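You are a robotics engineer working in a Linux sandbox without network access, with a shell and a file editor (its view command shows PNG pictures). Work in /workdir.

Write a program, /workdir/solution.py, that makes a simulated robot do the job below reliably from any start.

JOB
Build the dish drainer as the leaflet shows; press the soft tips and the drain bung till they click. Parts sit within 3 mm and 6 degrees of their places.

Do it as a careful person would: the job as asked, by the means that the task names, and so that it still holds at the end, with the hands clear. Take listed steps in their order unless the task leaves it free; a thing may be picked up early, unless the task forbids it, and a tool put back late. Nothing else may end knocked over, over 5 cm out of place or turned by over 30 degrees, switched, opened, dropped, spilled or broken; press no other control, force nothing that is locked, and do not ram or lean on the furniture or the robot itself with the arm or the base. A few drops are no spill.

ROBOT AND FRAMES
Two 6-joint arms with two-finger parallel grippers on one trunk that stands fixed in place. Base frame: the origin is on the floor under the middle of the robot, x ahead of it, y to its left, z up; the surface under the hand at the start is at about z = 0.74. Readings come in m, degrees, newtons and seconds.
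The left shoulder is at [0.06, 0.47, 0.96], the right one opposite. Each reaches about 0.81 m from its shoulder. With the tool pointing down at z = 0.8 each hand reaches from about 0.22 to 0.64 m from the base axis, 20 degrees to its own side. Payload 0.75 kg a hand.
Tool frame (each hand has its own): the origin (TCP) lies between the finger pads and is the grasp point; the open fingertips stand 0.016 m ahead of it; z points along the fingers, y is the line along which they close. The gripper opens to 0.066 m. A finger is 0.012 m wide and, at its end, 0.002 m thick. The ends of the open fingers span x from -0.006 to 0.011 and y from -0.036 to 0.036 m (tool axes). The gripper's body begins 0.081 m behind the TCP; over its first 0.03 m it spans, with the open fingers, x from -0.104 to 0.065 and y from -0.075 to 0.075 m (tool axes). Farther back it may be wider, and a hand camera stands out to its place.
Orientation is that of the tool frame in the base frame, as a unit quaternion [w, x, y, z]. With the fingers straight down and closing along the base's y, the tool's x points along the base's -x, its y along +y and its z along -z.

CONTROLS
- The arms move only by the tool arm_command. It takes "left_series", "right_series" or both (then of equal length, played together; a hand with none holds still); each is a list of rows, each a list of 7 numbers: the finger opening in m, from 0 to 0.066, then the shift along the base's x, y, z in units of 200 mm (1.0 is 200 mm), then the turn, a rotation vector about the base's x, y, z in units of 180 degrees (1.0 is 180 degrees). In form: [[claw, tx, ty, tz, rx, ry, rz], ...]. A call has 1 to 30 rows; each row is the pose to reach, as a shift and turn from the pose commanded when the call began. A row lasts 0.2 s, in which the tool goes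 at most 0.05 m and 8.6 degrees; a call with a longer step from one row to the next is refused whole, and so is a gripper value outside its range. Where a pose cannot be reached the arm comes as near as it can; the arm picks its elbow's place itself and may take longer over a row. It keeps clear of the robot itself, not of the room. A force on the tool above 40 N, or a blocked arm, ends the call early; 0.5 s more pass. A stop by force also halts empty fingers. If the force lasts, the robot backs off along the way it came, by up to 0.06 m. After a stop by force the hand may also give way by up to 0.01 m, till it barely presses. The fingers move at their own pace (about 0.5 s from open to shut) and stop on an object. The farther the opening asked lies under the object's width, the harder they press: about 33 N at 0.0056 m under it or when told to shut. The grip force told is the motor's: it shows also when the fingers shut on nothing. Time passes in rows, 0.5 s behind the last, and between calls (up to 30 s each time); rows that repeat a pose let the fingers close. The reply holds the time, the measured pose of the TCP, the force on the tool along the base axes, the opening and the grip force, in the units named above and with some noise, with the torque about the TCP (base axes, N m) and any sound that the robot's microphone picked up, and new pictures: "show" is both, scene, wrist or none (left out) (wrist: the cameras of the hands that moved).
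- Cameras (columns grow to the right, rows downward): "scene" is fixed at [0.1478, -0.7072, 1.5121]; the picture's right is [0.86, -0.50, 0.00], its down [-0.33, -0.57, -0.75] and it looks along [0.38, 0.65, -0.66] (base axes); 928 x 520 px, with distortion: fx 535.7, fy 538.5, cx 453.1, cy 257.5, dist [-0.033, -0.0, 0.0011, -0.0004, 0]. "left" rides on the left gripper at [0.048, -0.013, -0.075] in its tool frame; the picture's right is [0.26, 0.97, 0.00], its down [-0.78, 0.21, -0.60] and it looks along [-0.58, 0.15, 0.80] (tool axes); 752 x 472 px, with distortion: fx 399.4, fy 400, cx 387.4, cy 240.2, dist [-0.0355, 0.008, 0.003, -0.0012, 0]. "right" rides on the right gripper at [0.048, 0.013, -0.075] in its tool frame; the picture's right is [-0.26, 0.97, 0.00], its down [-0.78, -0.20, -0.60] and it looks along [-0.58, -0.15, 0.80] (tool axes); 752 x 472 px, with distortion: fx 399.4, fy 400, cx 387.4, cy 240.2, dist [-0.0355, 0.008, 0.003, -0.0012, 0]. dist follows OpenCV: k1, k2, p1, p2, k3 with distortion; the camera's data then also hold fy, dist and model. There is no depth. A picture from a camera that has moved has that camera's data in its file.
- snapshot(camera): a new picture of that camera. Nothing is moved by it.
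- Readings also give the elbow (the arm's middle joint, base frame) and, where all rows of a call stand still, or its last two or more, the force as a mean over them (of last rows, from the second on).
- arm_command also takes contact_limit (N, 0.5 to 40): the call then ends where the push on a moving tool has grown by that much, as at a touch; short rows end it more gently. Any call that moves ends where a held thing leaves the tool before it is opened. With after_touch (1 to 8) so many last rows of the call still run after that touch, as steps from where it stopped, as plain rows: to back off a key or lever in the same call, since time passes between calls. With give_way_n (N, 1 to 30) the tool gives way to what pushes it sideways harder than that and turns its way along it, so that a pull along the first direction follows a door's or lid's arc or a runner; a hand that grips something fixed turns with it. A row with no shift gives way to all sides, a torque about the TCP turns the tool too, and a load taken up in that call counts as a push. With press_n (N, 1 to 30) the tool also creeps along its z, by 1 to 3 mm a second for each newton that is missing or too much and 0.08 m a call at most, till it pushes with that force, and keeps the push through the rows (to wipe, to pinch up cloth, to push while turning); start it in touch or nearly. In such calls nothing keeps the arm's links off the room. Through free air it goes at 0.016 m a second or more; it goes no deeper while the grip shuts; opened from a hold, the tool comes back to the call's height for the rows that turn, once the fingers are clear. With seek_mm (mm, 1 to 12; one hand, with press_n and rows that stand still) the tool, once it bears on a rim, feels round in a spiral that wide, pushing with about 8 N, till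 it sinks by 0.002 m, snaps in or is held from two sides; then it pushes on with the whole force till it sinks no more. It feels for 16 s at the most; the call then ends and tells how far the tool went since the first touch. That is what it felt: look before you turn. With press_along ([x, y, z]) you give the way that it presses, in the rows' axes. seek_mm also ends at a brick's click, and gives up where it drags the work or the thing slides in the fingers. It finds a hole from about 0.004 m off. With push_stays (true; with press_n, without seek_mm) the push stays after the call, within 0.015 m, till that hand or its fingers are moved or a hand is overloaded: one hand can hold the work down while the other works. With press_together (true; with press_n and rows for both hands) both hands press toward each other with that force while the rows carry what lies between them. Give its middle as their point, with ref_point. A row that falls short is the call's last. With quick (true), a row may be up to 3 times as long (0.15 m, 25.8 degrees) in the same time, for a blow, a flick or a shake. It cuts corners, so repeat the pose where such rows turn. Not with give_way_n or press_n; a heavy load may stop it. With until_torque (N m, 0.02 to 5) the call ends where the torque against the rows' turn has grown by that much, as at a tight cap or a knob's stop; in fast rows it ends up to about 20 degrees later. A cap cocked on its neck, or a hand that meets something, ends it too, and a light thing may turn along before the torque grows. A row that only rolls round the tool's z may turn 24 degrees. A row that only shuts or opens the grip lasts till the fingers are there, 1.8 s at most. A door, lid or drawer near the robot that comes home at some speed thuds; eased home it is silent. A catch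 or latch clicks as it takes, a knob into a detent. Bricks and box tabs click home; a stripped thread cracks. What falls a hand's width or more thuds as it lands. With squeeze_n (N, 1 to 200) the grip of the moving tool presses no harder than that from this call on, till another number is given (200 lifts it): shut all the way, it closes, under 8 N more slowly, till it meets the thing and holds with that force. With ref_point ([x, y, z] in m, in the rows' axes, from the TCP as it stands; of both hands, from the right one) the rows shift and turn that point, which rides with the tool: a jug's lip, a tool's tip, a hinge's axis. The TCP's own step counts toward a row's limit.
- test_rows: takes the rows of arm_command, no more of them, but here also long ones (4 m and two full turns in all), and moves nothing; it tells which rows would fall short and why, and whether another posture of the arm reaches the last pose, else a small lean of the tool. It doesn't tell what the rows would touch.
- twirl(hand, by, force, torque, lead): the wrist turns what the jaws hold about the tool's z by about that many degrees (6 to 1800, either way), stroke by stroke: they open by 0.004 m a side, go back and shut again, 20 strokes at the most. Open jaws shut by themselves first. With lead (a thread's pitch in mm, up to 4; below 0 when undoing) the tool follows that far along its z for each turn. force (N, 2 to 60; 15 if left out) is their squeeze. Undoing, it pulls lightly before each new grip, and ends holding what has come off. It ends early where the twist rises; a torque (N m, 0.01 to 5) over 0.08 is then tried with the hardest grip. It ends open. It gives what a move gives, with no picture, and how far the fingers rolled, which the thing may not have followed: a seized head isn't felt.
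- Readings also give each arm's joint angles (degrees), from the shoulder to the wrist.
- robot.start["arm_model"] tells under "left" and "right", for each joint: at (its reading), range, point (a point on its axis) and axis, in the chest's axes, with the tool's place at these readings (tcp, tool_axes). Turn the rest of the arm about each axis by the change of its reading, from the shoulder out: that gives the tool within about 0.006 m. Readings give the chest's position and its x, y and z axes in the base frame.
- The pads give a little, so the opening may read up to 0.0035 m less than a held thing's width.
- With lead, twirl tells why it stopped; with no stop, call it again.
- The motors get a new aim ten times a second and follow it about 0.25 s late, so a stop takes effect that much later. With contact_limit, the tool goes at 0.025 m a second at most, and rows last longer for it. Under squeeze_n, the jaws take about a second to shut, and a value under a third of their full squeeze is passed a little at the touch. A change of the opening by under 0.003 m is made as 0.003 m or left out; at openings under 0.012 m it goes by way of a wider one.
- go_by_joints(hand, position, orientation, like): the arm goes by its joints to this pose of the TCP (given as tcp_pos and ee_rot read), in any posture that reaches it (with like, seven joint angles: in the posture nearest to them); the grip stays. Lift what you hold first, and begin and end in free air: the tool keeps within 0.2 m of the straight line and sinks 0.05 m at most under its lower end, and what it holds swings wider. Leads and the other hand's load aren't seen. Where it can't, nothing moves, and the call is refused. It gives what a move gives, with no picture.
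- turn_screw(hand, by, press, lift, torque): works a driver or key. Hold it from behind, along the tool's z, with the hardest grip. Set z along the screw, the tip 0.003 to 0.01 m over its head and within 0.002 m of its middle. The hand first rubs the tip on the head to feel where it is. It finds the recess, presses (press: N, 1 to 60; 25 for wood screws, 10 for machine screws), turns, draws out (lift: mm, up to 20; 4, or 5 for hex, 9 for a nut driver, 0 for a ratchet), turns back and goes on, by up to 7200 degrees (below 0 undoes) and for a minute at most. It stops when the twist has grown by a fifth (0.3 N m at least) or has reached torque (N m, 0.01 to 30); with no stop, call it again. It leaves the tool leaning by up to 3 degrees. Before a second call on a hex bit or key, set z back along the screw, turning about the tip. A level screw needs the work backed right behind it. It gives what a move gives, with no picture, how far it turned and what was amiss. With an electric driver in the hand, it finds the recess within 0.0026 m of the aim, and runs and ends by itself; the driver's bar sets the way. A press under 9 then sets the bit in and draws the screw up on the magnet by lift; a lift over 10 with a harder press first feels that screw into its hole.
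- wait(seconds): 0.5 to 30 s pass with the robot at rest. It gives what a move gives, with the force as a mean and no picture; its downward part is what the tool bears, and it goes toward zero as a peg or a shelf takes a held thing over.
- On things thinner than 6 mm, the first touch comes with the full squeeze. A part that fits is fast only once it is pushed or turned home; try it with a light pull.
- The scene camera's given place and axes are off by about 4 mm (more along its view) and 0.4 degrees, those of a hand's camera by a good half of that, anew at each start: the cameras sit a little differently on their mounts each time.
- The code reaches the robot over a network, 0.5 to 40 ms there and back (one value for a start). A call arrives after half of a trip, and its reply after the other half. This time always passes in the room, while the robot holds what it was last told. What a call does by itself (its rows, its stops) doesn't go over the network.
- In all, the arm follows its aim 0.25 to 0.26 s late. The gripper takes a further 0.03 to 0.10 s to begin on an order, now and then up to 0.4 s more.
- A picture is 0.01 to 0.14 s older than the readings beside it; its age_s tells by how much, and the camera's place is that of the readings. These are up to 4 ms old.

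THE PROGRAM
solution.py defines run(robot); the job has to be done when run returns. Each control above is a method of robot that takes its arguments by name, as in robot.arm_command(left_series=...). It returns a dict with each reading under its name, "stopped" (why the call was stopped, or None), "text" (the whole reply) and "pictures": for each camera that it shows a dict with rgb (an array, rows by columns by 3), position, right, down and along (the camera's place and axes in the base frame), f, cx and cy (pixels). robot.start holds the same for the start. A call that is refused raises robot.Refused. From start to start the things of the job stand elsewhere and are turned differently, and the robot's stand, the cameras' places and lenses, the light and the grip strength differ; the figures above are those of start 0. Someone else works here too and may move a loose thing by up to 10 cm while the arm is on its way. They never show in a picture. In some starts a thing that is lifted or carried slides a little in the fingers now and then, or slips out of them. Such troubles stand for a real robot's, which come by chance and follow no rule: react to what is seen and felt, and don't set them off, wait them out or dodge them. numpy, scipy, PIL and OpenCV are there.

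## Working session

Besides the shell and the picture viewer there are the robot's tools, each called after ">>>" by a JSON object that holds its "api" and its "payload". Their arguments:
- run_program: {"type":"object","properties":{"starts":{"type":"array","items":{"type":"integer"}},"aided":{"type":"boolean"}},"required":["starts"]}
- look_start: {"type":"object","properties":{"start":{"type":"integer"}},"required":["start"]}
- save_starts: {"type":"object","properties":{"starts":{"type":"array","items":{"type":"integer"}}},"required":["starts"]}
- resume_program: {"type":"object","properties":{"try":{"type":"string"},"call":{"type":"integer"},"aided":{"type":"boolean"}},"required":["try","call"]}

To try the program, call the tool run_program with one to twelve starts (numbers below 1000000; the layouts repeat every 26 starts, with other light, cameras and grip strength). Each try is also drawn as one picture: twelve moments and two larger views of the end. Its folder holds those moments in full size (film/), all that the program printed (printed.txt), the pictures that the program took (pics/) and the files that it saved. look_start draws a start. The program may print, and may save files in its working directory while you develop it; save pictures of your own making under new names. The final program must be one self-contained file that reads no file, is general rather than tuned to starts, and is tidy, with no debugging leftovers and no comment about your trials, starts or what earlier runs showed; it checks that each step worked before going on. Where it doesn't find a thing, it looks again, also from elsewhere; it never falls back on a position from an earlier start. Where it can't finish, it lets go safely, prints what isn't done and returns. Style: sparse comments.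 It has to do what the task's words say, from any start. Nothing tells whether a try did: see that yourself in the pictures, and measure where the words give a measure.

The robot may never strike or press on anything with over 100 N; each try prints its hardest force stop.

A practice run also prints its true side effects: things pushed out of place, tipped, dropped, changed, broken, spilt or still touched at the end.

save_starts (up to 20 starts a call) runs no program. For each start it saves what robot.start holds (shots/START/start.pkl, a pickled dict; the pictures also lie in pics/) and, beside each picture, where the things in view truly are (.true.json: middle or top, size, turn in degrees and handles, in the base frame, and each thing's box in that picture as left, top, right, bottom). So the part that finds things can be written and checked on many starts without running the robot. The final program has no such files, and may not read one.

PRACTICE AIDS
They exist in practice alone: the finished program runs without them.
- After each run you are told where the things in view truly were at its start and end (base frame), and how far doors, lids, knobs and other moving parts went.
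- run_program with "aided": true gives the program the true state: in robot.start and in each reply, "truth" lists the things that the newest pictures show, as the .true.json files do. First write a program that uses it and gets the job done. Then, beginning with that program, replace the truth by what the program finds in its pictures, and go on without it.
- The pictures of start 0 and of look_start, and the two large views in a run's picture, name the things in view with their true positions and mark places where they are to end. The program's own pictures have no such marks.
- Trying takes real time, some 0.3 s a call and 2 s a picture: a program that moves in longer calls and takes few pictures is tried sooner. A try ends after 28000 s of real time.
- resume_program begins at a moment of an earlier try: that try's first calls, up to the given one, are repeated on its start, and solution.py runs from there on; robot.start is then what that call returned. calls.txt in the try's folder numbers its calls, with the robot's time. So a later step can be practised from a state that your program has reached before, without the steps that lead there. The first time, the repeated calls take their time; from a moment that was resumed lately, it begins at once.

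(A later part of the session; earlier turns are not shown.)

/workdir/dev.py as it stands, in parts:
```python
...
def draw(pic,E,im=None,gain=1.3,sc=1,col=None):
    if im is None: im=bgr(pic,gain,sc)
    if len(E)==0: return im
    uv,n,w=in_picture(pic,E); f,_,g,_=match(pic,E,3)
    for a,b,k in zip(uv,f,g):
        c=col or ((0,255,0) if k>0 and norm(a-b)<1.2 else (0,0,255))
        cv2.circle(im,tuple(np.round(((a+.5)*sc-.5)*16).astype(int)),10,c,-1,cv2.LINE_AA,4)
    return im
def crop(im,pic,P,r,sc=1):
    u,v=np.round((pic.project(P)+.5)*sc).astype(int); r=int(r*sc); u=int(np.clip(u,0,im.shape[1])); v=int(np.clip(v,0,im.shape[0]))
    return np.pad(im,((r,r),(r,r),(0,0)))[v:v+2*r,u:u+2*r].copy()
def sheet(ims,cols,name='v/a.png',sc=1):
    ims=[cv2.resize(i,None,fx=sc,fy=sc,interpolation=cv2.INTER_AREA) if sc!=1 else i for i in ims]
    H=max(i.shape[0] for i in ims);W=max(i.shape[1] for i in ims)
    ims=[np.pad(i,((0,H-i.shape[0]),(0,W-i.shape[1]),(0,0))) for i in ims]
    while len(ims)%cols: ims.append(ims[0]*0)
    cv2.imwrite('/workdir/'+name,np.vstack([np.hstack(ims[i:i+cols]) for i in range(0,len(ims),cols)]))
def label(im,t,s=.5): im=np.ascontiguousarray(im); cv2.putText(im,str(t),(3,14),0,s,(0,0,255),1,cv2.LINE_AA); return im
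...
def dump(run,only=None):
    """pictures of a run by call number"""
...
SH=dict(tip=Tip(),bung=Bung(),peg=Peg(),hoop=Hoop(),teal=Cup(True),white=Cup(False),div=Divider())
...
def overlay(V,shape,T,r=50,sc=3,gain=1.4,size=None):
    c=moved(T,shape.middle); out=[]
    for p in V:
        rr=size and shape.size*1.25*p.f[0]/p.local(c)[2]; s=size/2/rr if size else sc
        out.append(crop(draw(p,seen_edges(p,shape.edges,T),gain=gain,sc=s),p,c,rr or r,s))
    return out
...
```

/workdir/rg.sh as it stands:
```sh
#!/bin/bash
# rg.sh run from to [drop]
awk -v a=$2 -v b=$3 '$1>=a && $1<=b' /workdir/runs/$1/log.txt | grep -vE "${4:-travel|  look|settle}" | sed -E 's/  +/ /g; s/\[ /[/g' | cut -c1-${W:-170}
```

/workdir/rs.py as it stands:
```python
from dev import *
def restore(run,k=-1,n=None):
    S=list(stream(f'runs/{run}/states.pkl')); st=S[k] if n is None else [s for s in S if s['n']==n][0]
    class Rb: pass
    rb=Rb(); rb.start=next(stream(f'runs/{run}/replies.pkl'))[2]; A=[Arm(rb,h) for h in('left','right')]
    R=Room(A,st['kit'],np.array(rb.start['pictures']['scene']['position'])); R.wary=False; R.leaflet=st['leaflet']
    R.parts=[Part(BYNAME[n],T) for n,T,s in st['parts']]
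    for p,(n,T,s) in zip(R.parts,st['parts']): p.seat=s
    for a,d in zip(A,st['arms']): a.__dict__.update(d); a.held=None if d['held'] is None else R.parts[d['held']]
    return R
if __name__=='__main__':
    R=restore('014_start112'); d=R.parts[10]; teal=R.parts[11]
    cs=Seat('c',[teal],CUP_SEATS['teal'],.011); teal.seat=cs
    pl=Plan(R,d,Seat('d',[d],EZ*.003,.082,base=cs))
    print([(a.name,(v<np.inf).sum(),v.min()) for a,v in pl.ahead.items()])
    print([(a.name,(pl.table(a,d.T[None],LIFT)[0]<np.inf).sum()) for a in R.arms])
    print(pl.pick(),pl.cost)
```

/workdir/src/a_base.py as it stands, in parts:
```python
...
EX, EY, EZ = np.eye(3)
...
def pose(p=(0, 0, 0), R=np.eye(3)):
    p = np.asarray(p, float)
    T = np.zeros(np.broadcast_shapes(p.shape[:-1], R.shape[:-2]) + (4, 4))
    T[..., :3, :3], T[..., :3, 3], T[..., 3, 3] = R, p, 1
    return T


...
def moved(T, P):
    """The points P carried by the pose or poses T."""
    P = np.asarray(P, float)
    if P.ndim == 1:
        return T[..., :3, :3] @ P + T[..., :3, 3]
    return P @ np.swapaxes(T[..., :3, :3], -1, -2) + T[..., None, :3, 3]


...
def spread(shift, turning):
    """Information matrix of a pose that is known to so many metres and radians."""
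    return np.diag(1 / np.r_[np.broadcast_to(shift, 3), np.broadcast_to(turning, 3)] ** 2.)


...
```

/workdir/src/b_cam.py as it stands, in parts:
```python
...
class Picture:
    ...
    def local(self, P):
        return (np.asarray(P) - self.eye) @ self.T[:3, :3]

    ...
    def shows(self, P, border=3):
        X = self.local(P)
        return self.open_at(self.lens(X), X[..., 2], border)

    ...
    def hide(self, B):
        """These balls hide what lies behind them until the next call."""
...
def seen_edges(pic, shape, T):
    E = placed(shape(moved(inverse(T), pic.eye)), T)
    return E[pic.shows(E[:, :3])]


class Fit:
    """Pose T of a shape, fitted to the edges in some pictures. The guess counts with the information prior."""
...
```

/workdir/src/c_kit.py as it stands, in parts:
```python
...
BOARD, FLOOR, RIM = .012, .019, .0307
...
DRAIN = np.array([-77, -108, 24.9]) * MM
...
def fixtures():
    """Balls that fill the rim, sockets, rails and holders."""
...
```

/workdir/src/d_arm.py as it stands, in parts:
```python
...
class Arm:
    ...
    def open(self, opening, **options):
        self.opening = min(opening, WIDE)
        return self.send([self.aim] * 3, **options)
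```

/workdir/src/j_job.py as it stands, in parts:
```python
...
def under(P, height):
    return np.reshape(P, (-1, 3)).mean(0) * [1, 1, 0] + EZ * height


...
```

```bash
cd /workdir; ./rg.sh 018_start2 1060 1090; ./rg.sh 018_start2 1166 1250 | grep -v " check "; for s in 8 0 3 10 1; do echo "## $s"; sed -n '/===== the divider/,$p' runs/018_start$s/log.txt | grep -vE "travel|  look|settle" | grep -E "sink|bottomed|confirm teal|check the div" | sed -E 's/  +/ /g; s/\[ /[/g; s/sink step//; s/force//; s/height//' | cut -d'|' -f2 | tr '\n' '|' | cut -c1-1500; echo; done
```

```text
1061 1662| grasp divider right width 2.2 [0.35 -0.74 -0.86 -0.19 0.29 -0.18]
1064 1667| NEXT seat 0.6
1069 1682| measure divider 2 share 0.90 support 77 [-0.79 2.48 0.03 -0.81 1.01 -1.12] [0.2 0.45 0.2 ]
1070 1683| measure divider 3 share 0.92 support 150 [-0.93 2.63 0.11 -1.03 1. -1.04] [0.14 0.31 0.14]
1070 1683| confirm teal cup share 0.79 support 101 [0.13 0.57 -2.25 2.11 -0.19 -0.21]
1073 1687| sink step 3.0 force 1.1 height 82.5 [1.08 0.37] 0.0022
1074 1688| sink step 3.0 force 1.2 height 80.3 [1.31 -0.03] 0.0022
1075 1689| sink step 3.5 force 1.6 height 76.8 [0.46 -0.76] 0.0022
1076 1690| sink step 4.6 force 1.8 height 70.7 [0.6 -0.72] 0.0022
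1077 1692| sink step 6.4 force 1.3 height 64.9 [0.66 -0.27] 0.0022
1078 1693| sink step 8.1 force 1.6 height 57.0 [0.66 -0.52] 0.0022
1079 1694| sink step 10.5 force 1.9 height 47.3 [0.41 -1.08] 0.0022
1080 1696| sink step 13.4 force 2.6 height 32.5 [-0.11 -1.16] 0.0022
1081 1697| sink step 12.7 force 2.3 height 18.4 [0.25 -0.71] 0.0022
1082 1698| sink step 8.5 force 2.0 height 9.1 [0.7 -0.76] 0.0022
1083 1699| sink step 5.7 force 1.8 height 3.9 [0.78 -0.53] 0.0022
1084 1700| sink step 4.2 force 2.3 height 3.0 [1.73 0.41] 0.0022
1085 1702| sink step 3.9 force 4.3 height 2.5 [1.85 1.9 ] 0.0022
1086 1703| sink step 3.7 force 7.1 height 2.5 [1.41 1.84] 0.0022
1087 1704| sink step 3.8 force 11.0 height 2.5 [-1.02 2.18] 0.0024
1088 1705| sink step 3.8 force 11.0 height 2.4 [-1.33 2.19] 0.0024
1171 1846| sink step 3.0 force 1.1 height 82.6 [-0.8 -0.11] 0.0022
1172 1848| sink step 3.0 force 1.1 height 80.1 [-0.18 -0.59] 0.0022
1173 1849| sink step 3.6 force 1.4 height 77.9 [1.07 1.49] 0.0022
1174 1850| sink step 4.2 force 2.1 height 71.8 [-0.2 0.29] 0.0022
1175 1851| sink step 6.1 force 1.5 height 66.4 [-0.47 -0.1 ] 0.0022
1176 1852| sink step 7.7 force 1.9 height 57.1 [-0.66 0.04] 0.0022
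1177 1854| sink step 10.5 force 1.4 height 48.8 [-0.38 3.3 ] 0.0022
1178 1855| sink step 13.0 force 2.6 height 35.4 [-1.03 2.31] 0.0022
1179 1856| sink step 13.6 force 2.8 height 23.7 [-0.97 5.19] 0.0022
1180 1858| sink step 10.1 force 4.4 height 14.2 [-1.85 5.58] 0.0024
1181 1859| sink step 7.2 force 5.8 height 6.1 [-2.17 6.02] 0.0024
1182 1860| sink step 4.8 force 6.7 height 5.6 [-1.89 6.86] 0.0022
1183 1861| sink step 4.7 force 10.7 height 5.4 [-2.47 6.98] 0.0022
1184 1862| sink step 4.6 force 11.0 height 5.4 [-2.64 7.08] 0.0022
1188 1874| measure divider 2 share 0.87 support 72 [1.01 -0.37 1.62 -1.41 1.13 1.28] [0.19 0.7 0.36]
1189 1878| measure divider 3 share 0.88 support 127 [1.02 0.52 2.07 -0.96 1.47 0.33] [0.18 0.37 0.28]
1191 1886| measure divider 4 share 0.77 support 168 [0.4 -1.05 1.04 0.07 0.71 0.58] [0.12 0.19 0.13]
1191 1886| confirm teal cup share 0.76 support 207 [-0.26 4.92 0.38 -1.27 0.53 -0.03]
1194 1893| measure divider 2 share 0.88 support 74 [0.39 -0.03 0.28 -0.1 0. 0.41] [0.19 0.3 0.23]
1194 1893| confirm teal cup share 0.75 support 83 [-0.35 -0.21 -0.24 0.03 0.44 -0.04]
1200 1900| sink step 3.0 force 1.1 height 82.6 [-0.94 -0.28] 0.0022
1201 1901| sink step 3.0 force 1.1 height 80.4 [0.14 -0.94] 0.0022
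1202 1902| sink step 3.5 force 1.5 height 76.4 [-0.48 -0.04] 0.0022
1203 1903| sink step 4.7 force 1.4 height 72.5 [0.04 0.99] 0.0022
1204 1904| sink step 5.9 force 1.8 height 65.6 [0.86 -0.06] 0.0022
1205 1906| sink step 7.9 force 1.6 height 56.8 [0.87 0.19] 0.0022
1206 1907| sink step 10.6 force 1.3 height 46.1 [0.18 0.08] 0.0022
1207 1908| sink step 13.8 force 1.3 height 32.4 [0.02 -0.09] 0.0022
1208 1910| sink step 12.7 force 1.4 height 19.3 [-0.38 -0.09] 0.0022
1209 1911| sink step 8.8 force 1.3 height 10.5 [-0.64 -0.16] 0.0022
1210 1912| sink step 6.2 force 1.3 height 5.9 [1.45 1.39] 0.0022
1211 1913| sink step 4.8 force 2.2 height 1.7 [0.33 0.71] 0.0022
1212 1914| sink step 3.5 force 2.8 height 1.7 [0.36 1.87] 0.0022
1213 1916| sink step 3.5 force 5.2 height 1.6 [0.71 2.54] 0.0022
1214 1917| sink step 3.5 force 8.2 height 1.4 [-0.57 1.97] 0.0022
1215 1918| sink step 3.4 force 2.5 height 1.6 [0.32 2.52] 0.0022
1218 1920| measure divider 2 share 0.68 support 16 [-1.68 3.15 -3.57 -1.59 -2.54 -1.3 ] [1.08 1.48 1.39]
1218 1920| bottomed True [-2.8 -0.9 3.14]
1219 1922| sink step 3.9 force 1.2 height 3.2 [0.27 1.18] 0.0022
1220 1923| sink step 4.0 force 3.4 height 3.2 [0.91 1.49] 0.0022
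1221 1924| sink step 4.0 force 6.2 height 2.7 [0.09 1.88] 0.0022
1222 1925| sink step 3.8 force 9.6 height 2.4 [-0.48 1.74] 0.0022
1223 1926| sink step 3.7 force 11.0 height 2.4 [-1.38 1.79] 0.0022
1226 1929| measure divider 2 share 0.68 support 18 [0.59 3.72 0.65 -1.88 0.68 -1.33] [1.27 1.53 1.55]
1226 1929| bottomed True [-0.21 -2.27 2.59]
1244 1984| END [] cpu 52.858778232
## 8
 confirm teal cup share 0.67 support 59 [-0.38 -0.48 -0.1 0.97 0.21 0.99]|  3.0  1.5  84.2 [1.88 1.41] 0.0021|  3.0  2.7  78.5 [0.44 1.2 ] 0.0021|  4.0  1.5  73.5 [0.1 1.18] 0.0021|  5.5  1.5  69.3 [0.69 1.71] 0.0021|  6.8  2.4  60.7 [0.14 1.04] 0.0021|  9.4  1.5  52.9 [0.41 1.24] 0.0021|  11.7  2.6  40.3 [0.24 0.87] 0.0021|  15.1  2.4  24.5 [0.86 1.08] 0.0021|  10.3  2.1  15.0 [0.61 1.13] 0.0021|  7.5  2.9  6.7 [0.24 0.86] 0.0021|  5.0  2.8  3.3 [0.93 1.77] 0.0021|  4.0  4.2  2.8 [1.49 2.64] 0.0021|  3.8  7.3  2.6 [1.23 2.58] 0.0021|  3.8  11.1  2.4 [-0.11 2.76] 0.0021| bottomed True [-5. 1.22 2.47]|  3.7  1.5  2.6 [-0.81 1.41] 0.0021|  3.8  4.0  1.9 [1.38 2.02] 0.0021|  3.6  6.7  1.8 [1.17 1.6 ] 0.0021|  3.6  10.6  1.7 [0.58 2.23] 0.0021|  3.5  11.0  1.7 [0.29 2.32] 0.0021| bottomed True [-0.97 -0.04 3.12]| confirm teal cup share 0.52 support 47 [0.47 -0.72 0.1 -0.86 -0.44 -0.07]|  3.0  1.4  84.4 [0.24 0.03] 0.0021|  3.0  1.8  80.6 [0.42 0.63] 0.0021|  3.4  1.4  76.7 [0.56 0.52] 0.0021|  4.6  1.5  71.0 [-0.29 -0.25] 0.0021|  6.3  1.5  65.0 [-0.18 0.38] 0.0021|  8.1  1.7  57.3 [-0.45 0.37] 0.0021|  10.4  2.0  45.6 [-1.03 0.14] 0.0021|  13.9  1.5  32.2 [-0.84 0.35] 0.0021|  12.7  1.8  19.8 [-1.15 0.31] 0.0021|  8.9  2.1  11.0 [-0.43 0.77] 0.0021|  6.3  2.4  3.5 [-1.14 0.59] 0.0021|  4.0  1.8  1.4 [0.72 1.65] 0.0021|  3.4  2.5  1.1 [1.59 2.27] 0.0021| bottomed True [1.03 0.7 3.03]|  3.9  1.5  2.6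 [1.15 1.12] 0.0021|  3.8  3.7  2.4 [1.46 2.05] 0.0021|  3.7  6.7  2.5 [1.36 1.84]

## 0
 confirm teal cup share 0.86 support 39 [0.16 0.22 -0.35 0.55 -0.05 0.3 ]| confirm teal cup share 0.81 support 55 [0.4 0.36 0.4 0.03 -0.27 0.08]|  3.0  1.7  83.3 [0.42 -0.56] 0.0021|  3.0  2.3  77.2 [-1.19 0.03] 0.0021|  4.4  1.7  74.7 [-0.35 0.47] 0.0021|  5.2  3.1  69.6 [0.55 0.41] 0.0021|  6.7  3.6  59.8 [0.21 -0.04] 0.0021|  9.7  1.9  49.6 [0.61 0. ] 0.0021|  12.7  1.7  39.0 [0.38 0.07] 0.0021|  14.7  3.2  23.1 [0.03 0.4 ] 0.0021|  9.9  2.9  13.5 [0.41 -0.15] 0.0021|  7.0  3.5  5.7 [-0.07 -0.15] 0.0021|  4.7  3.4  1.4 [0.42 0.37] 0.0021|  3.4  2.5  1.3 [0.64 0.8 ] 0.0021| bottomed True [8.5 -0.85 1.63]|  3.5  1.7  2.7 [5.75 -1.9 ] 0.0021|  3.8  5.1  2.4 [5.65 -1.34] 0.0021|  3.7  8.8  1.5 [3.84 -0.27] 0.0021|  3.5  11.1  1.2 [1.95 -0.12] 0.0021| bottomed True [3.13 -0.31 2.18]| check the divider share 0.72 support 35 [0.03 0.52 0.96 -0.44 -0.59 -0.96] [1.12 0.84 0.2 ]| check the divider share 0.49 support 48 [-0.2 -0.95 0.76 -1.27 -0.74 1.55] [1.28 0.54 0.38]|

## 3
 confirm teal cup share 0.52 support 50 [0.15 -0.83 -0.06 -0.38 -0.27 0.62]|  3.0  1.5  84.5 [0. 0.67] 0.0021|  3.0  2.0  82.2 [0.48 0.38] 0.0021|  3.0  2.7  78.7 [0.54 0.67] 0.0021|  4.0  2.7  73.8 [-0.07 0.53] 0.0021|  5.4  2.5  68.3 [0.02 1.03] 0.0021|  7.1  2.8  59.9 [-0.58 0.75] 0.0021|  9.6  2.4  49.5 [-0.69 0.77] 0.0021|  12.8  2.1  37.3 [-0.16 1.39] 0.0021|  14.2  2.7  21.8 [-0.36 0.22] 0.0021|  9.5  2.2  11.8 [0.14 0.5 ] 0.0021|  6.5  2.1  5.4 [-0.02 0.49] 0.0021|  4.6  2.4  1.0 [0.31 0.69] 0.0021|  3.3  2.5  0.5 [1.77 1.39] 0.0021| bottomed True [3.03 -0.37 2.78]| check the divider share 0.66 support 36 [0.59 0.05 0.48 -0.32 0.69 -0.48] [1.07 0.85 0.25]| check the divider share 0.58 support 56 [0.08 -0.12 0.01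 -0.44 -0.03 0.74] [1.06 0.59 0.31]|

## 10
 confirm teal cup share 0.77 support 43 [0.13 0.64 -0.27 1.05 -0.13 -0.06]|  3.0  1.5  84.0 [0.65 1.31] 0.0019|  3.0  2.0  81.2 [0.08 1.87] 0.0019|  3.2  2.3  81.1 [1.43 2.71] 0.0019|  3.3  4.6  80.7 [1.77 2.68] 0.0019|  3.4  5.5  80.4 [2.97 2.97] 0.0019| confirm teal cup share 0.61 support 58 [0.82 -0.76 0.62 -0.81 -1. -0.06]|  3.0  1.4  83.8 [-0. 0.2] 0.0019|  3.0  1.4  81.4 [0.11 0.18] 0.0019|  3.2  1.8  75.7 [0.06 -0.23] 0.0019|  4.9  1.4  71.2 [0.22 0.54] 0.0019|  6.3  1.7  65.4 [0.51 0.82] 0.0019|  8.0  2.0  56.1 [0.49 0.82] 0.0019|  10.8  1.5  44.7 [1.04 0.82] 0.0019|  14.2  1.5  30.6 [0.48 0.98] 0.0019|  12.2  1.5  18.0 [0.25 1.09] 0.0019|  8.4  1.5  9.7 [0.27 1.05] 0.0019|  5.9  1.6  2.0 [-0.67 0.31] 0.0019|  3.6  1.5  0.3 [0.43 0.69] 0.0019|  3.1  2.5  0.3 [1.2 1.91] 0.0019| bottomed True [6.97 -1.19 1.49]|  3.4  1.5  2.6 [5.24 -0.35] 0.0019|  3.8  4.5  1.3 [5.16 0.4 ] 0.0022|  3.4  2.5  1.3 [5.15 0.36] 0.0022| bottomed True [-0.87 0.45 3.82]| confirm teal cup share 0.76 support 121 [0.37 -0.49 0.07 -0.3 0.55 0.31]|  3.0  1.5  84.8 [0.97 -0.35] 0.0019|  3.0  2.8  78.0 [-0.2 -0.33] 0.0019|  4.2  1.5  73.0 [-0.02 0.36] 0.0019|  5.7  1.5  66.3 [-0.36 0.72] 0.0019|  7.7  1.5  58.9 [1.11 0.23] 0.0019|  9.9  1.6  49.2 [1.36 0.36] 0.0019|  12.8  1.8  36.5 [0.82 -0.23] 0.0019|  13.9  2.0  22.3 [-0.22 -1.05] 0.0019|  9.7  2.0  11.1 [0.22 -0.8 ] 0.0019|  6.3  1.5  5.5 [-0.3 -0.73] 0.0019|  4.7  2.0  1.7 [0.51 -0.43] 0.0019|  3.5  2.7  1.3 [1.73 0.96] 0.0019|  3.4  2.5  1.2 [1

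## 1
 confirm teal cup share 0.91 support 43 [-0.27 -0.19 -0.24 0.35 -0.22 0.52]|  3.0  1.4  82.6 [-0.83 -0.02] 0.0019|  3.0  1.4  78.9 [0.04 -0.41] 0.0019|  3.9  1.4  73.2 [-0.64 -0.7 ] 0.0019|  5.6  1.4  67.6 [-0.47 0.07] 0.0019|  7.3  1.4  60.0 [-1.61 0.05] 0.0019|  9.6  1.4  50.2 [-0.79 -0.25] 0.0019|  12.5  1.4  36.8 [-1.78 -0.24] 0.0019|  14.0  1.4  20.8 [-1.91 -0.46] 0.0019|  9.2  1.4  10.4 [-1.71 -1.13] 0.0019|  6.1  1.5  3.3 [-1.29 -0.75] 0.0019|  4.0  1.4  1.9 [0.49 0.97] 0.0023|  3.6  3.0  1.8 [1.69 1.61] 0.0023|  3.5  5.7  1.9 [1.62 0.88] 0.0019|  3.6  9.3  1.8 [0.86 1.92] 0.0023|  3.5  11.0  1.9 [0.28 2.58] 0.0023| bottomed True [-7.83 1.18 2.28]|  3.7  1.4  1.9 [-2.14 0.7 ] 0.0023|  3.6  3.3  0.9 [1.81 1.22] 0.0023|  3.3  2.5  1.1 [1.99 0.94] 0.0023| bottomed True [7.34 -1.04 1.36]| confirm teal cup share 0.74 support 44 [0.87 -0.25 -0.34 -0.38 -0.46 0.1 ]| confirm teal cup share 0.78 support 88 [0.34 -1.23 -0.21 -0.37 -0.34 -0.33]|  3.0  1.3  82.0 [0.12 -1.83] 0.0019|  3.0  1.3  82.0 [0.09 -1.66] 0.0019|  3.0  2.8  81.0 [1.17 0.47] 0.0023|  3.3  4.4  80.9 [1.16 0.99] 0.0023|  3.3  5.5  80.8 [1.17 0.38] 0.0019| confirm teal cup share 0.81 support 109 [-1.08 -0.38 -0.32 0.35 1.62 -0.74]| confirm teal cup share 0.81 support 126 [-0.31 -0.13 -0.27 -0.17 0.39 -0.08]|  3.0  1.3  85.4 [1.32 -0.88] 0.0019|  3.0  3.0  82.7 [0.41 0.25] 0.0019|  3.0  3.7  82.6 [1.12 0.94] 0.0019|  3.0  5.5  82.6 [1.1 0.92] 0.0019| confirm teal cup share 0.71 support 51 [0.49 -0.13 -0.11 -0.17 
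```

```bash
cd /workdir; cat > t.py <<'E'
from rs import *
D=dump('018_start2',range(1068,1130))
print(list(D))
ims=[]
for n,p in D.items():
    T=p.parts[11][1]; Td=p.parts[10][1]
    c=moved(T,[0,0,.07]); rr=.075*p.f[0]/p.local(c)[2]; s=150/rr
    im=draw(p,seen_edges(p,SH['teal'].edges,T),gain=1.5,sc=s)
    ims.append(label(crop(im,p,c,rr,s),f'{n} {p.name}'))
sheet(ims[:16],4)
E
python3 t.py
```

```text
[1069, 1070, 1090, 1091, 1099, 1100, 1101, 1106, 1107, 1108, 1117, 1118, 1119, 1121, 1126, 1127, 1128]
```

View /workdir/v/a.png

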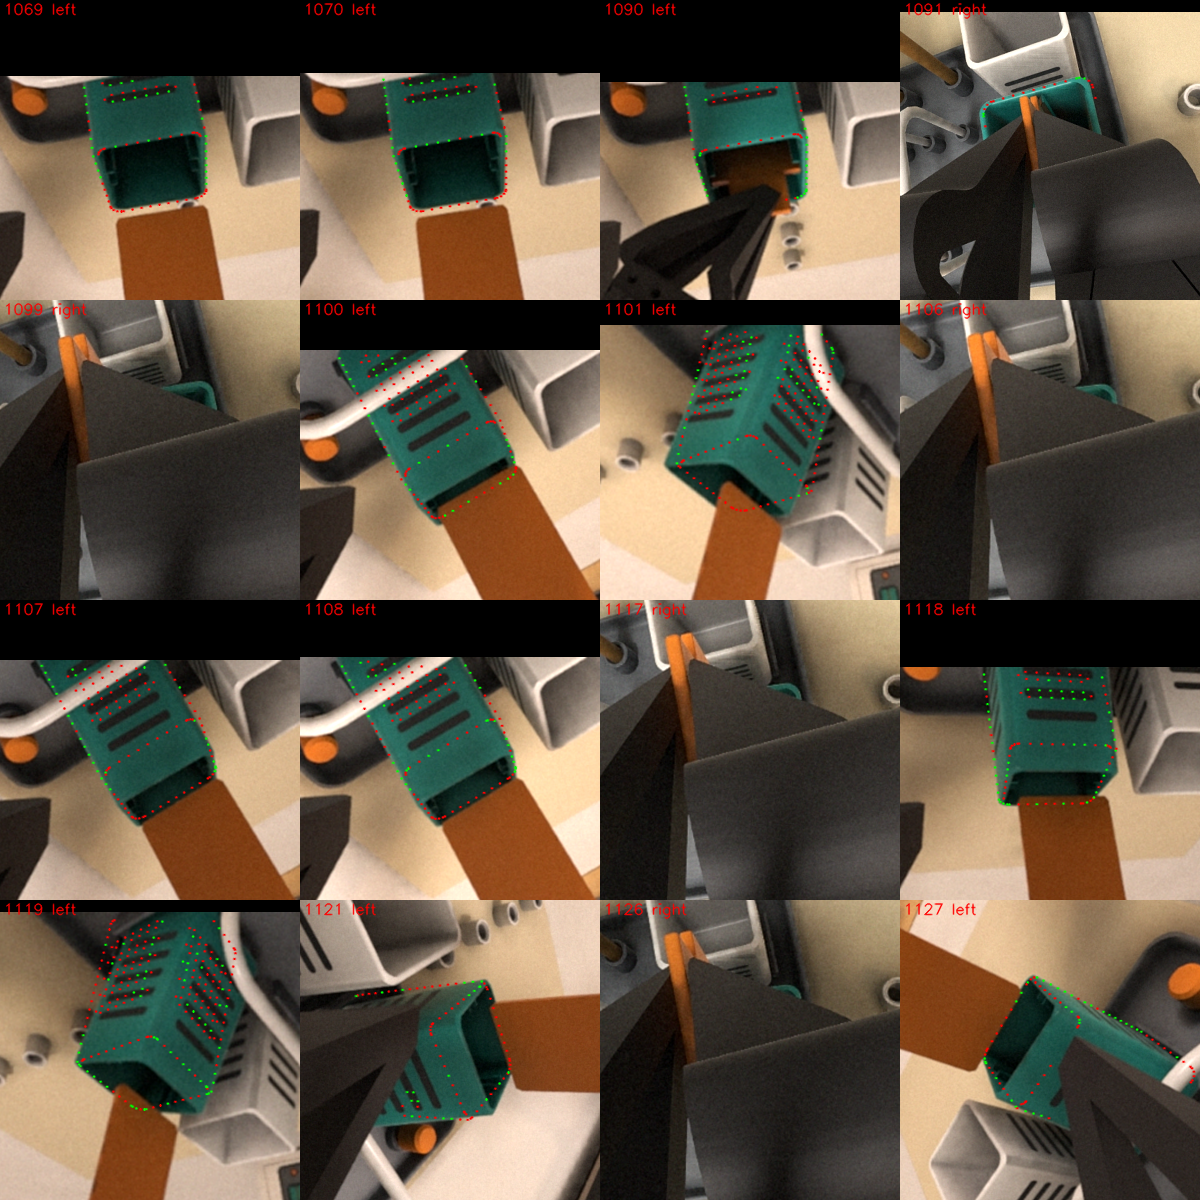

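```bash
cd /workdir; cat > sm.py <<'E'
import sys,re,glob,collections,numpy as np
np.set_printoptions(precision=1,suppress=True,linewidth=200)
num=lambda s:[float(x) for x in re.findall(r'-?\d+\.?\d*',s)]
C=collections.defaultdict(list)
for d in sorted(glob.glob('runs/%s*'%sys.argv[1]),key=lambda d:int(d.split('start')[1].split('_')[0])):
    out=[];prev=''
    for l in open(d+'/log.txt'):
        h,_,t=l.partition('|'); t=t.strip(); w=t.split(' ')[0]
        if w=='=====': kind=next(k for k in('bung','tip','peg','hoop','white','teal','div') if k in t); out.append(kind[0].upper() if kind!='teal' else 'C')
        elif not out: continue
        elif w=='sink' and prev!='sink' and prev!='!!': out[-1]+='s'
        elif w=='lay': out[-1]+='_'
        elif w=='FETCH': out[-1]+='f'
        elif w=='NEXT' and 'pass' in t: out[-1]+='>'
        elif w=='TROUBLE': out[-1]+='!'
        elif w=='found': out[-1]+='?'
        elif w=='!!' and 'snap' not in t: out[-1]+='#'
        elif w=='END': out.append(h.split()[1]+'s '+t[4:].split('cpu')[0])
        if w=='check' and 'share' in t:
            k=next(k for k in('bung','tip','peg','hoop','white','teal','div') if k in t); C['check '+k].append(num(t.split('share')[1])[:8])
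        if w=='bottomed': C['bottomed '+kind].append(num(t))
        if w=='sink' : last=num(t)[2]; 
        if prev=='sink' and w not in('sink','!!'): C['last '+kind].append([last])
        if w=='grasp': C['grasp '+t.split()[1]].append(num(t)[:4])
        prev=w
    print(d[9:].ljust(9),re.sub(r'!{6,}','!*',' '.join(out)))
if len(sys.argv)>2:
    for k in sorted(C):
        a=np.array(C[k]); print(k,len(a),'med',np.median(a,0),'min',a.min(0),'max',a.max(0))
E
python3 sm.py 018 v; grep -E "found|spot" runs/018_start3/log.txt | head -16 | sed -E 's/array//g; s/  +/ /g' | cut -c1-170
```

```text
start0    Bf_!* P!* P!* P!* P!* H!* H!* H!* H!* H!* H!* W!* C!* B_s Ps Ps P>s Ps T!_s Ts T_s T_s Hsss Hs Hs Hs Hs!s Hs Ws Cs D>ss 1885s [] 
start1    B?_s Ps Ps P>s Ps T_!?s Ts T_s Ts Hs Hs Hs Hs Hss Hs Ws Cs D>ssssssss 1481s [] 
start2    B!* P!* P!* P!* P!* H!* H!* H!* H!* H!* H!* W!* C!* B_s Ps Ps P>s Ps Ts Ts T_s Ts Hs Hs Hs Hsss Hs Hssss Ws Cs D>ss!s!s!!!sss 1984s [] 
start3    B_s Ps Ps P>s Ps T_s Ts T_s Ts Hsss Hs Hss!s Hss Hs Hs W!?s C_s D>s 1415s [] 
start8    Bs Ps Ps P>s Ps Ts T#s T_s Ts Hssss Hs Hs Hs Hs Hs Ws Cs D>ssssss 1366s [] 
start10   B_s Pss Ps P>s Ps Ts Ts T_s Ts Hs Hs Hs Hs Hss Hs Ws Cs D>sssss 1399s [] 
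bottomed div 19 med [0.9 0.5 2.6] min [-7.8 -2.3  1.1] max [8.5 1.6 5. ]
bottomed hoop 52 med [ 0.5 -2.2 -0.2] min [-1.7 -5.9 -1. ] max [2.3 0.4 4. ]
bottomed peg 25 med [-0.3 -0.1 -0.1] min [-1.8 -0.9 -0.9] max [1.9 1.2 3.5]
bottomed teal 6 med [ 0.7  0.7 -0.3] min [ 0.2  0.2 -0.6] max [2.  1.6 0.4]
bottomed white 6 med [0.4 0.9 1.5] min [0.1 0.2 0.6] max [1.2 1.2 2.4]
check bung 17 med [ 0.6 39.  -0.3  0.   1.9  0.4 -0.1  0. ] min [ 0.6 29.  -1.7 -0.6  1.3 -0.8 -1.5 -0. ] max [ 0.8 51.   0.3  1.4  4.8  1.8  2.5  0. ]
check div 12 med [ 0.6 40.5  0.1 -0.1  0.8 -0.6  0.1  0.4] min [ 0.5 26.  -0.6 -1.1 -0.3 -2.  -1.6 -2.1] max [ 0.7 59.   0.6  0.5  2.6 -0.2  0.7  2. ]
check hoop 75 med [  0.8 141.    0.3   0.   -0.6  -0.1   0.   -0.1] min [ 0.4 79.  -1.4 -2.6 -3.1 -2.6 -3.  -2.5] max [  1.  269.    1.5   0.7   2.3   3.    4.8   1.3]
check peg 49 med [ 0.8 95.  -0.2  0.  -0.2 -0.1  0.2  0. ] min [ 0.4 27.  -1.  -0.8 -2.9 -2.5 -1.1 -0.9] max [  0.9 163.    0.5   0.9   1.3   0.6   1.4   0.1]
check teal 12 med [  0.7 182.    0.9   1.6  -0.7   1.    0.4   0.1] min [ 0.6 79.  -0.6 -0.5 -1.5 -0.5 -0.7 -0.8] max [  0.8 271.    2.1   2.4  -0.3   1.7   0.9   1. ]
check tip 48 med [ 0.9 54.  -0.1 -0.  -0.1 -0.1 -0.2  0. ] min [ 0.7 15.  -1.7 -2.5 -1.6 -2.1 -1.3 -0. ] max [ 1.  93.   1.1  2.4  2.9  1.6  0.7  0. ]
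check white 12 med [  0.8 145.5   0.3   0.6  -0.1   0.2   0.2  -0. ] min [ 0.8 71.  -0.5  0.1 -0.7 -0.3 -0.1 -0.8] max [  0.9 221.    1.1   1.2   0.3   0.5   0.8   0.4]
grasp bung 12 med [15.9  0.3  0.1  0.3] min [15.8 -0.5 -0.9 -1.2] max [19.9  2.5  1.8  1.7]
grasp divider 12 med [2.1 0.4 0.1 0. ] min [ 1.9 -0.2 -0.7 -0.9] max [2.2 1.2 1.2 3.2]
grasp hoop 38 med [ 4.4  0.2 -0.5  0.1] min [ 4.4 -0.7 -1.9 -1.3] max [4.7 1.1 0.8 1.8]
grasp peg 30 med [8.6 0.7 0.4 0. ] min [ 8.3 -1.1 -1.4 -0.9] max [8.8 1.6 1.6 2.3]
grasp teal 7 med [51.  -0.2  0.5  0.1] min [50.8 -0.5 -0.3 -0.4] max [51.   1.5  1.1  1.4]
grasp tip 34 med [14.1  0.3  0.1  0. ] min [13.8 -1.4 -2.9 -1.3] max [17.8  1.6  1.8  1.4]
grasp white 6 med [51.   0.6  0.2  0.3] min [50.8  0.1 -0.9 -0.2] max [51.   2.4  0.9  0.9]
last bung 6 med [-0.3] min [-1.2] max [0.6]
last div 29 med [2.4] min [0.3] max [86.8]
last hoop 54 med [-0.9] min [-1.6] max [15.5]
last peg 25 med [-0.4] min [-1.2] max [0.5]
last teal 6 med [-0.2] min [-0.7] max [0.1]
last tip 24 med [-0.5] min [-0.9] max [0.1]
last white 6 med [0.] min [-0.3] max [0.8]
23 66| spot teal cup [ 189.3 -358.8 44. ] 2 (([ 182.78, -355.04, 51.66]), ([ 0.04, -0.02, 1. ]), '0.71 120')
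23 66| found teal cup (([ 182.78, -355.04, 51.66]), ([ 0.04, -0.02, 1. ]))
23 66| spot tip [-131.16 -2.44 9.6 ] 3 (([-131.89, -2.94, 10.57]), ([-0.01, 0.03, 1. ]), '0.96 33')
23 66| found tip (([-131.89, -2.94, 10.57]), ([-0.01, 0.03, 1. ]))
23 66| spot tip [ 60.84 -383.44 21.6 ] 3 (([ 60.35, -384.95, 21.97]), ([-0.01, -0.02, 1. ]), '1.00 58')
23 66| found tip (([ 60.35, -384.95, 21.97]), ([-0.01, -0.02, 1. ]))
23 66| spot tip [ -26.16 -218.44 21.6 ] 3 (([ -25.82, -219.21, 22.57]), ([-0.01, 0.01, 1. ]), '1.00 46')
23 66| found tip (([ -25.82, -219.21, 22.57]), ([-0.01, 0.01, 1. ]))
23 66| spot tip [-167.16 -317.44 9.6 ] 3 (([-166.86, -318.89, 9.69]), ([ 0.93, 0.36, -0.04]), '0.98 45')
23 66| found tip (([-166.86, -318.89, 9.69]), ([ 0.93, 0.36, -0.04]))
23 66| spot bung [-92.29 356.48 21.6 ] 3 (([-94.95, 357.64, 21.81]), ([0.98, 0.2 , 0.01]), '0.96 35')
23 66| found bung (([-94.95, 357.64, 21.81]), ([0.98, 0.2 , 0.01]))
23 66| spot white cup [ 184.3 -273.8 44. ] 2 (([ 191.11, -275.86, 55.93]), ([-0., -0., 1.]), '0.93 160')
23 66| found white cup (([ 191.11, -275.86, 55.93]), ([-0., -0., 1.]))
678 1121| found teal cup (([ 182.32, -358.26, 54.97]), ([ 0.01, -0. , 1. ]))
```

```bash
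cd /workdir; grep -H "check the drain" runs/018*/log.txt | sed -E 's/  +/ /g; s/runs.018_//; s/.log.txt//' | cut -c1-130; cat > t.py <<'E'
from rs import *
ims=[]
for s in (8,10,3):
    L=[int(l.split()[0]) for l in open(f'runs/018_start{s}/log.txt') if 'check the drain' in l]
    D=dump(f'018_start{s}',[L[0]-1,L[0],L[-1]-1,L[-1],L[-1]-2,L[-1]-3,L[-1]-4])
    T=pose(under(DRAIN,FLOOR))
    V=sorted([p for p in D.values() if p.shows(T[:3,3]+EZ*.015)],key=lambda p:norm(p.eye-T[:3,3]))[:4]
    for p in V: p.hide(fixtures())
    ims+=overlay(V,SH['bung'],T,size=290,gain=1.6)
sheet(ims,4)
E
python3 t.py
```

```text
start0:411 556| check the drain bung share 0.63 support 35 [-0.77 0.01 1.66 0.63 -1.49 0.01] [0.56 0.32 0.15]
start0:1166 1864| check the drain bung share 0.58 support 32 [-1.66 1.2 4.58 1.8 -0.03 -0.02] [0.98 0.41 1.74]
start0:1169 1876| check the drain bung share 0.64 support 39 [-0.02 -0.1 1.95 0.72 -0.32 -0. ] [0.42 0.42 0.15]
start1:79 191| check the drain bung share 0.60 support 36 [ 0.08 0.17 1.26 0.12 -0.72 -0.01] [0.47 0.37 0.12]
start1:832 1461| check the drain bung share 0.63 support 29 [-0.86 1.33 4.17 0.67 -0.68 0. ] [0.84 0.6 0.96]
start1:835 1473| check the drain bung share 0.65 support 39 [ 0.25 0.06 1.41 0.48 0.23 -0.01] [0.45 0.43 0.16]
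start10:78 163| check the drain bung share 0.60 support 37 [-0.04 -0.58 1.56 -0.8 -1.33 0.01] [0.43 0.34 0.13]
start10:806 1378| check the drain bung share 0.67 support 42 [-0.95 0.62 3.26 0.24 2.44 -0.01] [0.44 0.42 0.53]
start10:809 1390| check the drain bung share 0.66 support 39 [ 0.06 -0.14 1.77 0.54 -0.06 -0. ] [0.45 0.43 0.15]
start2:402 544| check the drain bung share 0.81 support 50 [-1.53 0.09 3.79 -0.18 0.83 -0.01] [0.3 0.28 0.38]
start2:1240 1970| check the drain bung share 0.69 support 42 [-1.44 1.13 4.06 0.48 -0.1 0. ] [0.42 0.43 0.63]
start2:1242 1978| check the drain bung share 0.84 support 51 [-0.34 -0.2 1.34 -0.08 0.11 0.01] [0.34 0.46 0.15]
start3:77 180| check the drain bung share 0.80 support 44 [-1.52 -0.18 4.07 -0.1 2.5 -0. ] [0.32 0.28 0.55]
start3:829 1388| check the drain bung share 0.64 support 34 [-1.41 1.37 4.83 0.49 -1.08 -0. ] [0.65 0.48 0.71]
start3:831 1396| check the drain bung share 0.79 support 49 [-0.29 -0.38 1.56 -0.59 0.34 0. ] [0.38 0.45 0.14]
start8:53 122| check the drain bung share 0.62 support 38 [ 0.31 -0. 1.51 0.42 -1.19 -0. ] [0.42 0.39 0.12]
start8:808 1352| check the drain bung share 0.58 support 31 [ 0.01 -0.02 2.61 -0.09 0.28 -0.01] [0.45 0.55 0.54]
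```

View /workdir/v/a.png

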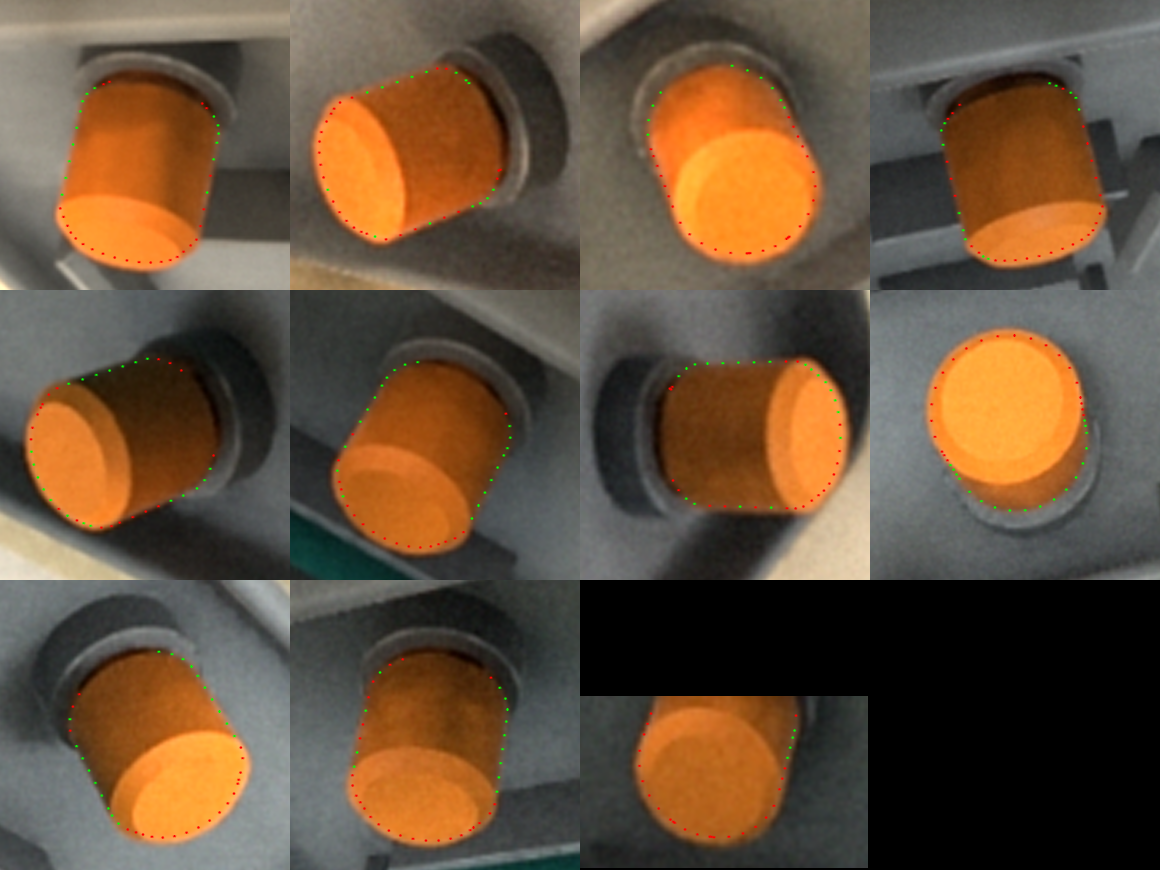

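```bash
cd /workdir; cat > solution.py <<'E'
def run(robot):
    for cam in ('left', 'right'):
        r = robot.snapshot(camera=cam)
        for t in r['truth'] if isinstance(r['truth'], list) else [r['truth']]:
            s = str(t)
            if 'bung' in s or 'tray' in s or 'drain' in s: print(cam, s[:600])
E
sed -n 50,56p runs/018_start8/calls.txt | cut -c1-100
```

```text
50 119.2 s arm_command
51 121.0 s arm_command
52 121.7 s arm_command
53 122.5 s arm_command
54 128.6 s arm_command
55 135.2 s arm_command
56 135.9 s arm_command
```

>>> {"api": "resume_program", "payload": {"try": "018_start8", "call": 53, "aided": true}}

```text
start 8: the program ran to its end; ended at 123 s after 2 calls; force stops 0; side effects: none; picture: runs/019_start8/film.png
truly, at the start (base frame, m): plate hoop middle [0.518, 0.368, 0.798], turned -90.0 degrees; plate hoop middle [0.518, 0.332, 0.798], turned -90.0 degrees; plate hoop middle [0.518, 0.296, 0.798], turned -90.0 degrees; plate hoop middle [0.518, 0.26, 0.798], turned -90.0 degrees; plate hoop middle [0.518, 0.224, 0.798], turned -90.0 degrees; plate hoop middle [0.518, 0.188, 0.798], turned -90.0 degrees; bamboo peg middle [0.533, -0.202, 0.802], turned 90.0 degrees; bamboo peg middle [0.533, -0.252, 0.802], turned 90.0 degrees; bamboo peg middle [0.533, -0.302, 0.802], turned 90.0 degrees; bamboo peg middle [0.533, -0.352, 0.802], turned 90.0 degrees; white cutlery cup middle [0.656, -0.196, 0.794], turned -175.0 degrees; teal cutlery cup middle [0.665, -0.384, 0.794], turned -113.0 degrees; orange cup divider middle [0.658, 0.293, 0.803], turned -90.0 degrees; soft peg tip middle [0.565, -0.318, 0.762], turned -9.0 degrees; soft peg tip middle [0.561, -0.385, 0.762], turned 84.0 degrees; soft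 peg tip middle [0.574, -0.264, 0.762], turned -36.0 degrees
truly, at the end (base frame, m): plate hoop middle [0.518, 0.368, 0.798], turned -90.0 degrees; plate hoop middle [0.518, 0.332, 0.798], turned -90.0 degrees; plate hoop middle [0.518, 0.296, 0.798], turned -90.0 degrees; plate hoop middle [0.518, 0.26, 0.798], turned -90.0 degrees; plate hoop middle [0.518, 0.224, 0.798], turned -90.0 degrees; plate hoop middle [0.518, 0.188, 0.798], turned -90.0 degrees; bamboo peg middle [0.533, -0.202, 0.802], turned 90.0 degrees; bamboo peg middle [0.533, -0.252, 0.802], turned 90.0 degrees; bamboo peg middle [0.533, -0.302, 0.802], turned 90.0 degrees; bamboo peg middle [0.533, -0.352, 0.802], turned 90.0 degrees; white cutlery cup middle [0.656, -0.196, 0.794], turned -175.0 degrees; teal cutlery cup middle [0.665, -0.384, 0.794], turned -113.0 degrees; orange cup divider middle [0.658, 0.293, 0.803], turned -90.0 degrees; soft peg tip middle [0.565, -0.318, 0.762], turned -9.0 degrees; soft peg tip middle [0.561, -0.385, 0.762], turned 84.0 degrees; soft peg tip middle [0.574, -0.264, 0.762], turned -36.0 degrees
```

```bash
cd /workdir; cat > solution.py <<'E'
def run(robot):
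    for cam in ('left', 'right', 'scene'):
        r = robot.snapshot(camera=cam)
        T = r['truth']
        print(cam, type(T).__name__, len(T), [t['name'][:9] for t in T] if isinstance(T, list) else str(T)[:300])
        for t in T:
            if 'hoop' not in str(t) and 'peg' not in str(t): print(cam, str(t)[:300])
E
cat runs/019_start8/printed.txt; ls runs/019_start8 runs/019_start8/pics | head -30; grep -il "bung" shots/*/pics/*.true.json | head -3
```

```text
runs/019_start8:
calls.txt
film
film.png
pics
printed.txt
solution.py

runs/019_start8/pics:
070_left.json
070_left.png
072_left.json
072_left.png
073_right.json
073_right.png
```

```bash
cd /workdir; cat pfit.py | head -40; cat > t.py <<'E'
from rs import *
ims=[]
for s in (8,10,3,2):
    L=[int(l.split()[0]) for l in open(f'runs/018_start{s}/log.txt') if 'inspect bung' in l or 'confirm bung' in l]
    D=dump(f'018_start{s}',[L[0]-1,L[0],L[1],L[1]+1,L[0]-2])
    V=list(D.values()); T=V[-1].parts[16][1]
    V=V[-3:]
    for p in V: p.hide(fixtures())
    f=Fit(V,SH['bung'].edges,T,spread(.01,.2)); print(f.share)
    ims+=overlay(V,SH['bung'],f.T,size=290,gain=1.3)
sheet(ims,4)
E
python3 t.py
```

```text
from dev import *
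def cost(make,p,inst,update=False,reach=3):
    sh=make(p); c=0;n=0
    for it in inst:
        f=Fit(it['W'],sh.edges,it['G'],it['prior'],(reach,2),it['T'])
        if update: it['T']=f.T; it['share']=f.share
        for pic in it['W']:
            E=seen_edges(pic,sh.edges,f.T)
            if not len(E): continue
            uv,nn,w=in_picture(pic,E); fo,_,g,full=match(pic,E,reach)
            r=norm(fo-uv,axis=1); c+=(g*(1/(1+(r/.8)**2))).sum(); n+=full.sum()
    return -c/n
def pfit(make,p,inst,steps=(.6,.3,.15),free=None):
    p=dict(p); best=cost(make,p,inst,True,5); best=cost(make,p,inst,True)
    for s in steps:
        for rep in range(3):
            ch=False
            for k in free or p:
                for d in(s,-s):
                    while True:
                        q=dict(p); q[k]+=d; c=cost(make,q,inst)
                        if c<best-1e-4: p=q; best=cost(make,p,inst,True); ch=True
                        else: break
            if not ch: break
        print(round(best,3),{k:round(v,2) for k,v in p.items()},[round(i['share'],2) for i in inst])
    return p
def inst(W,T,pr): return dict(W=W,T=T,G=T,prior=pr)
0.8186098384532403
0.7258861411058094
0.7443038109252874
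0.7367612055934204
```

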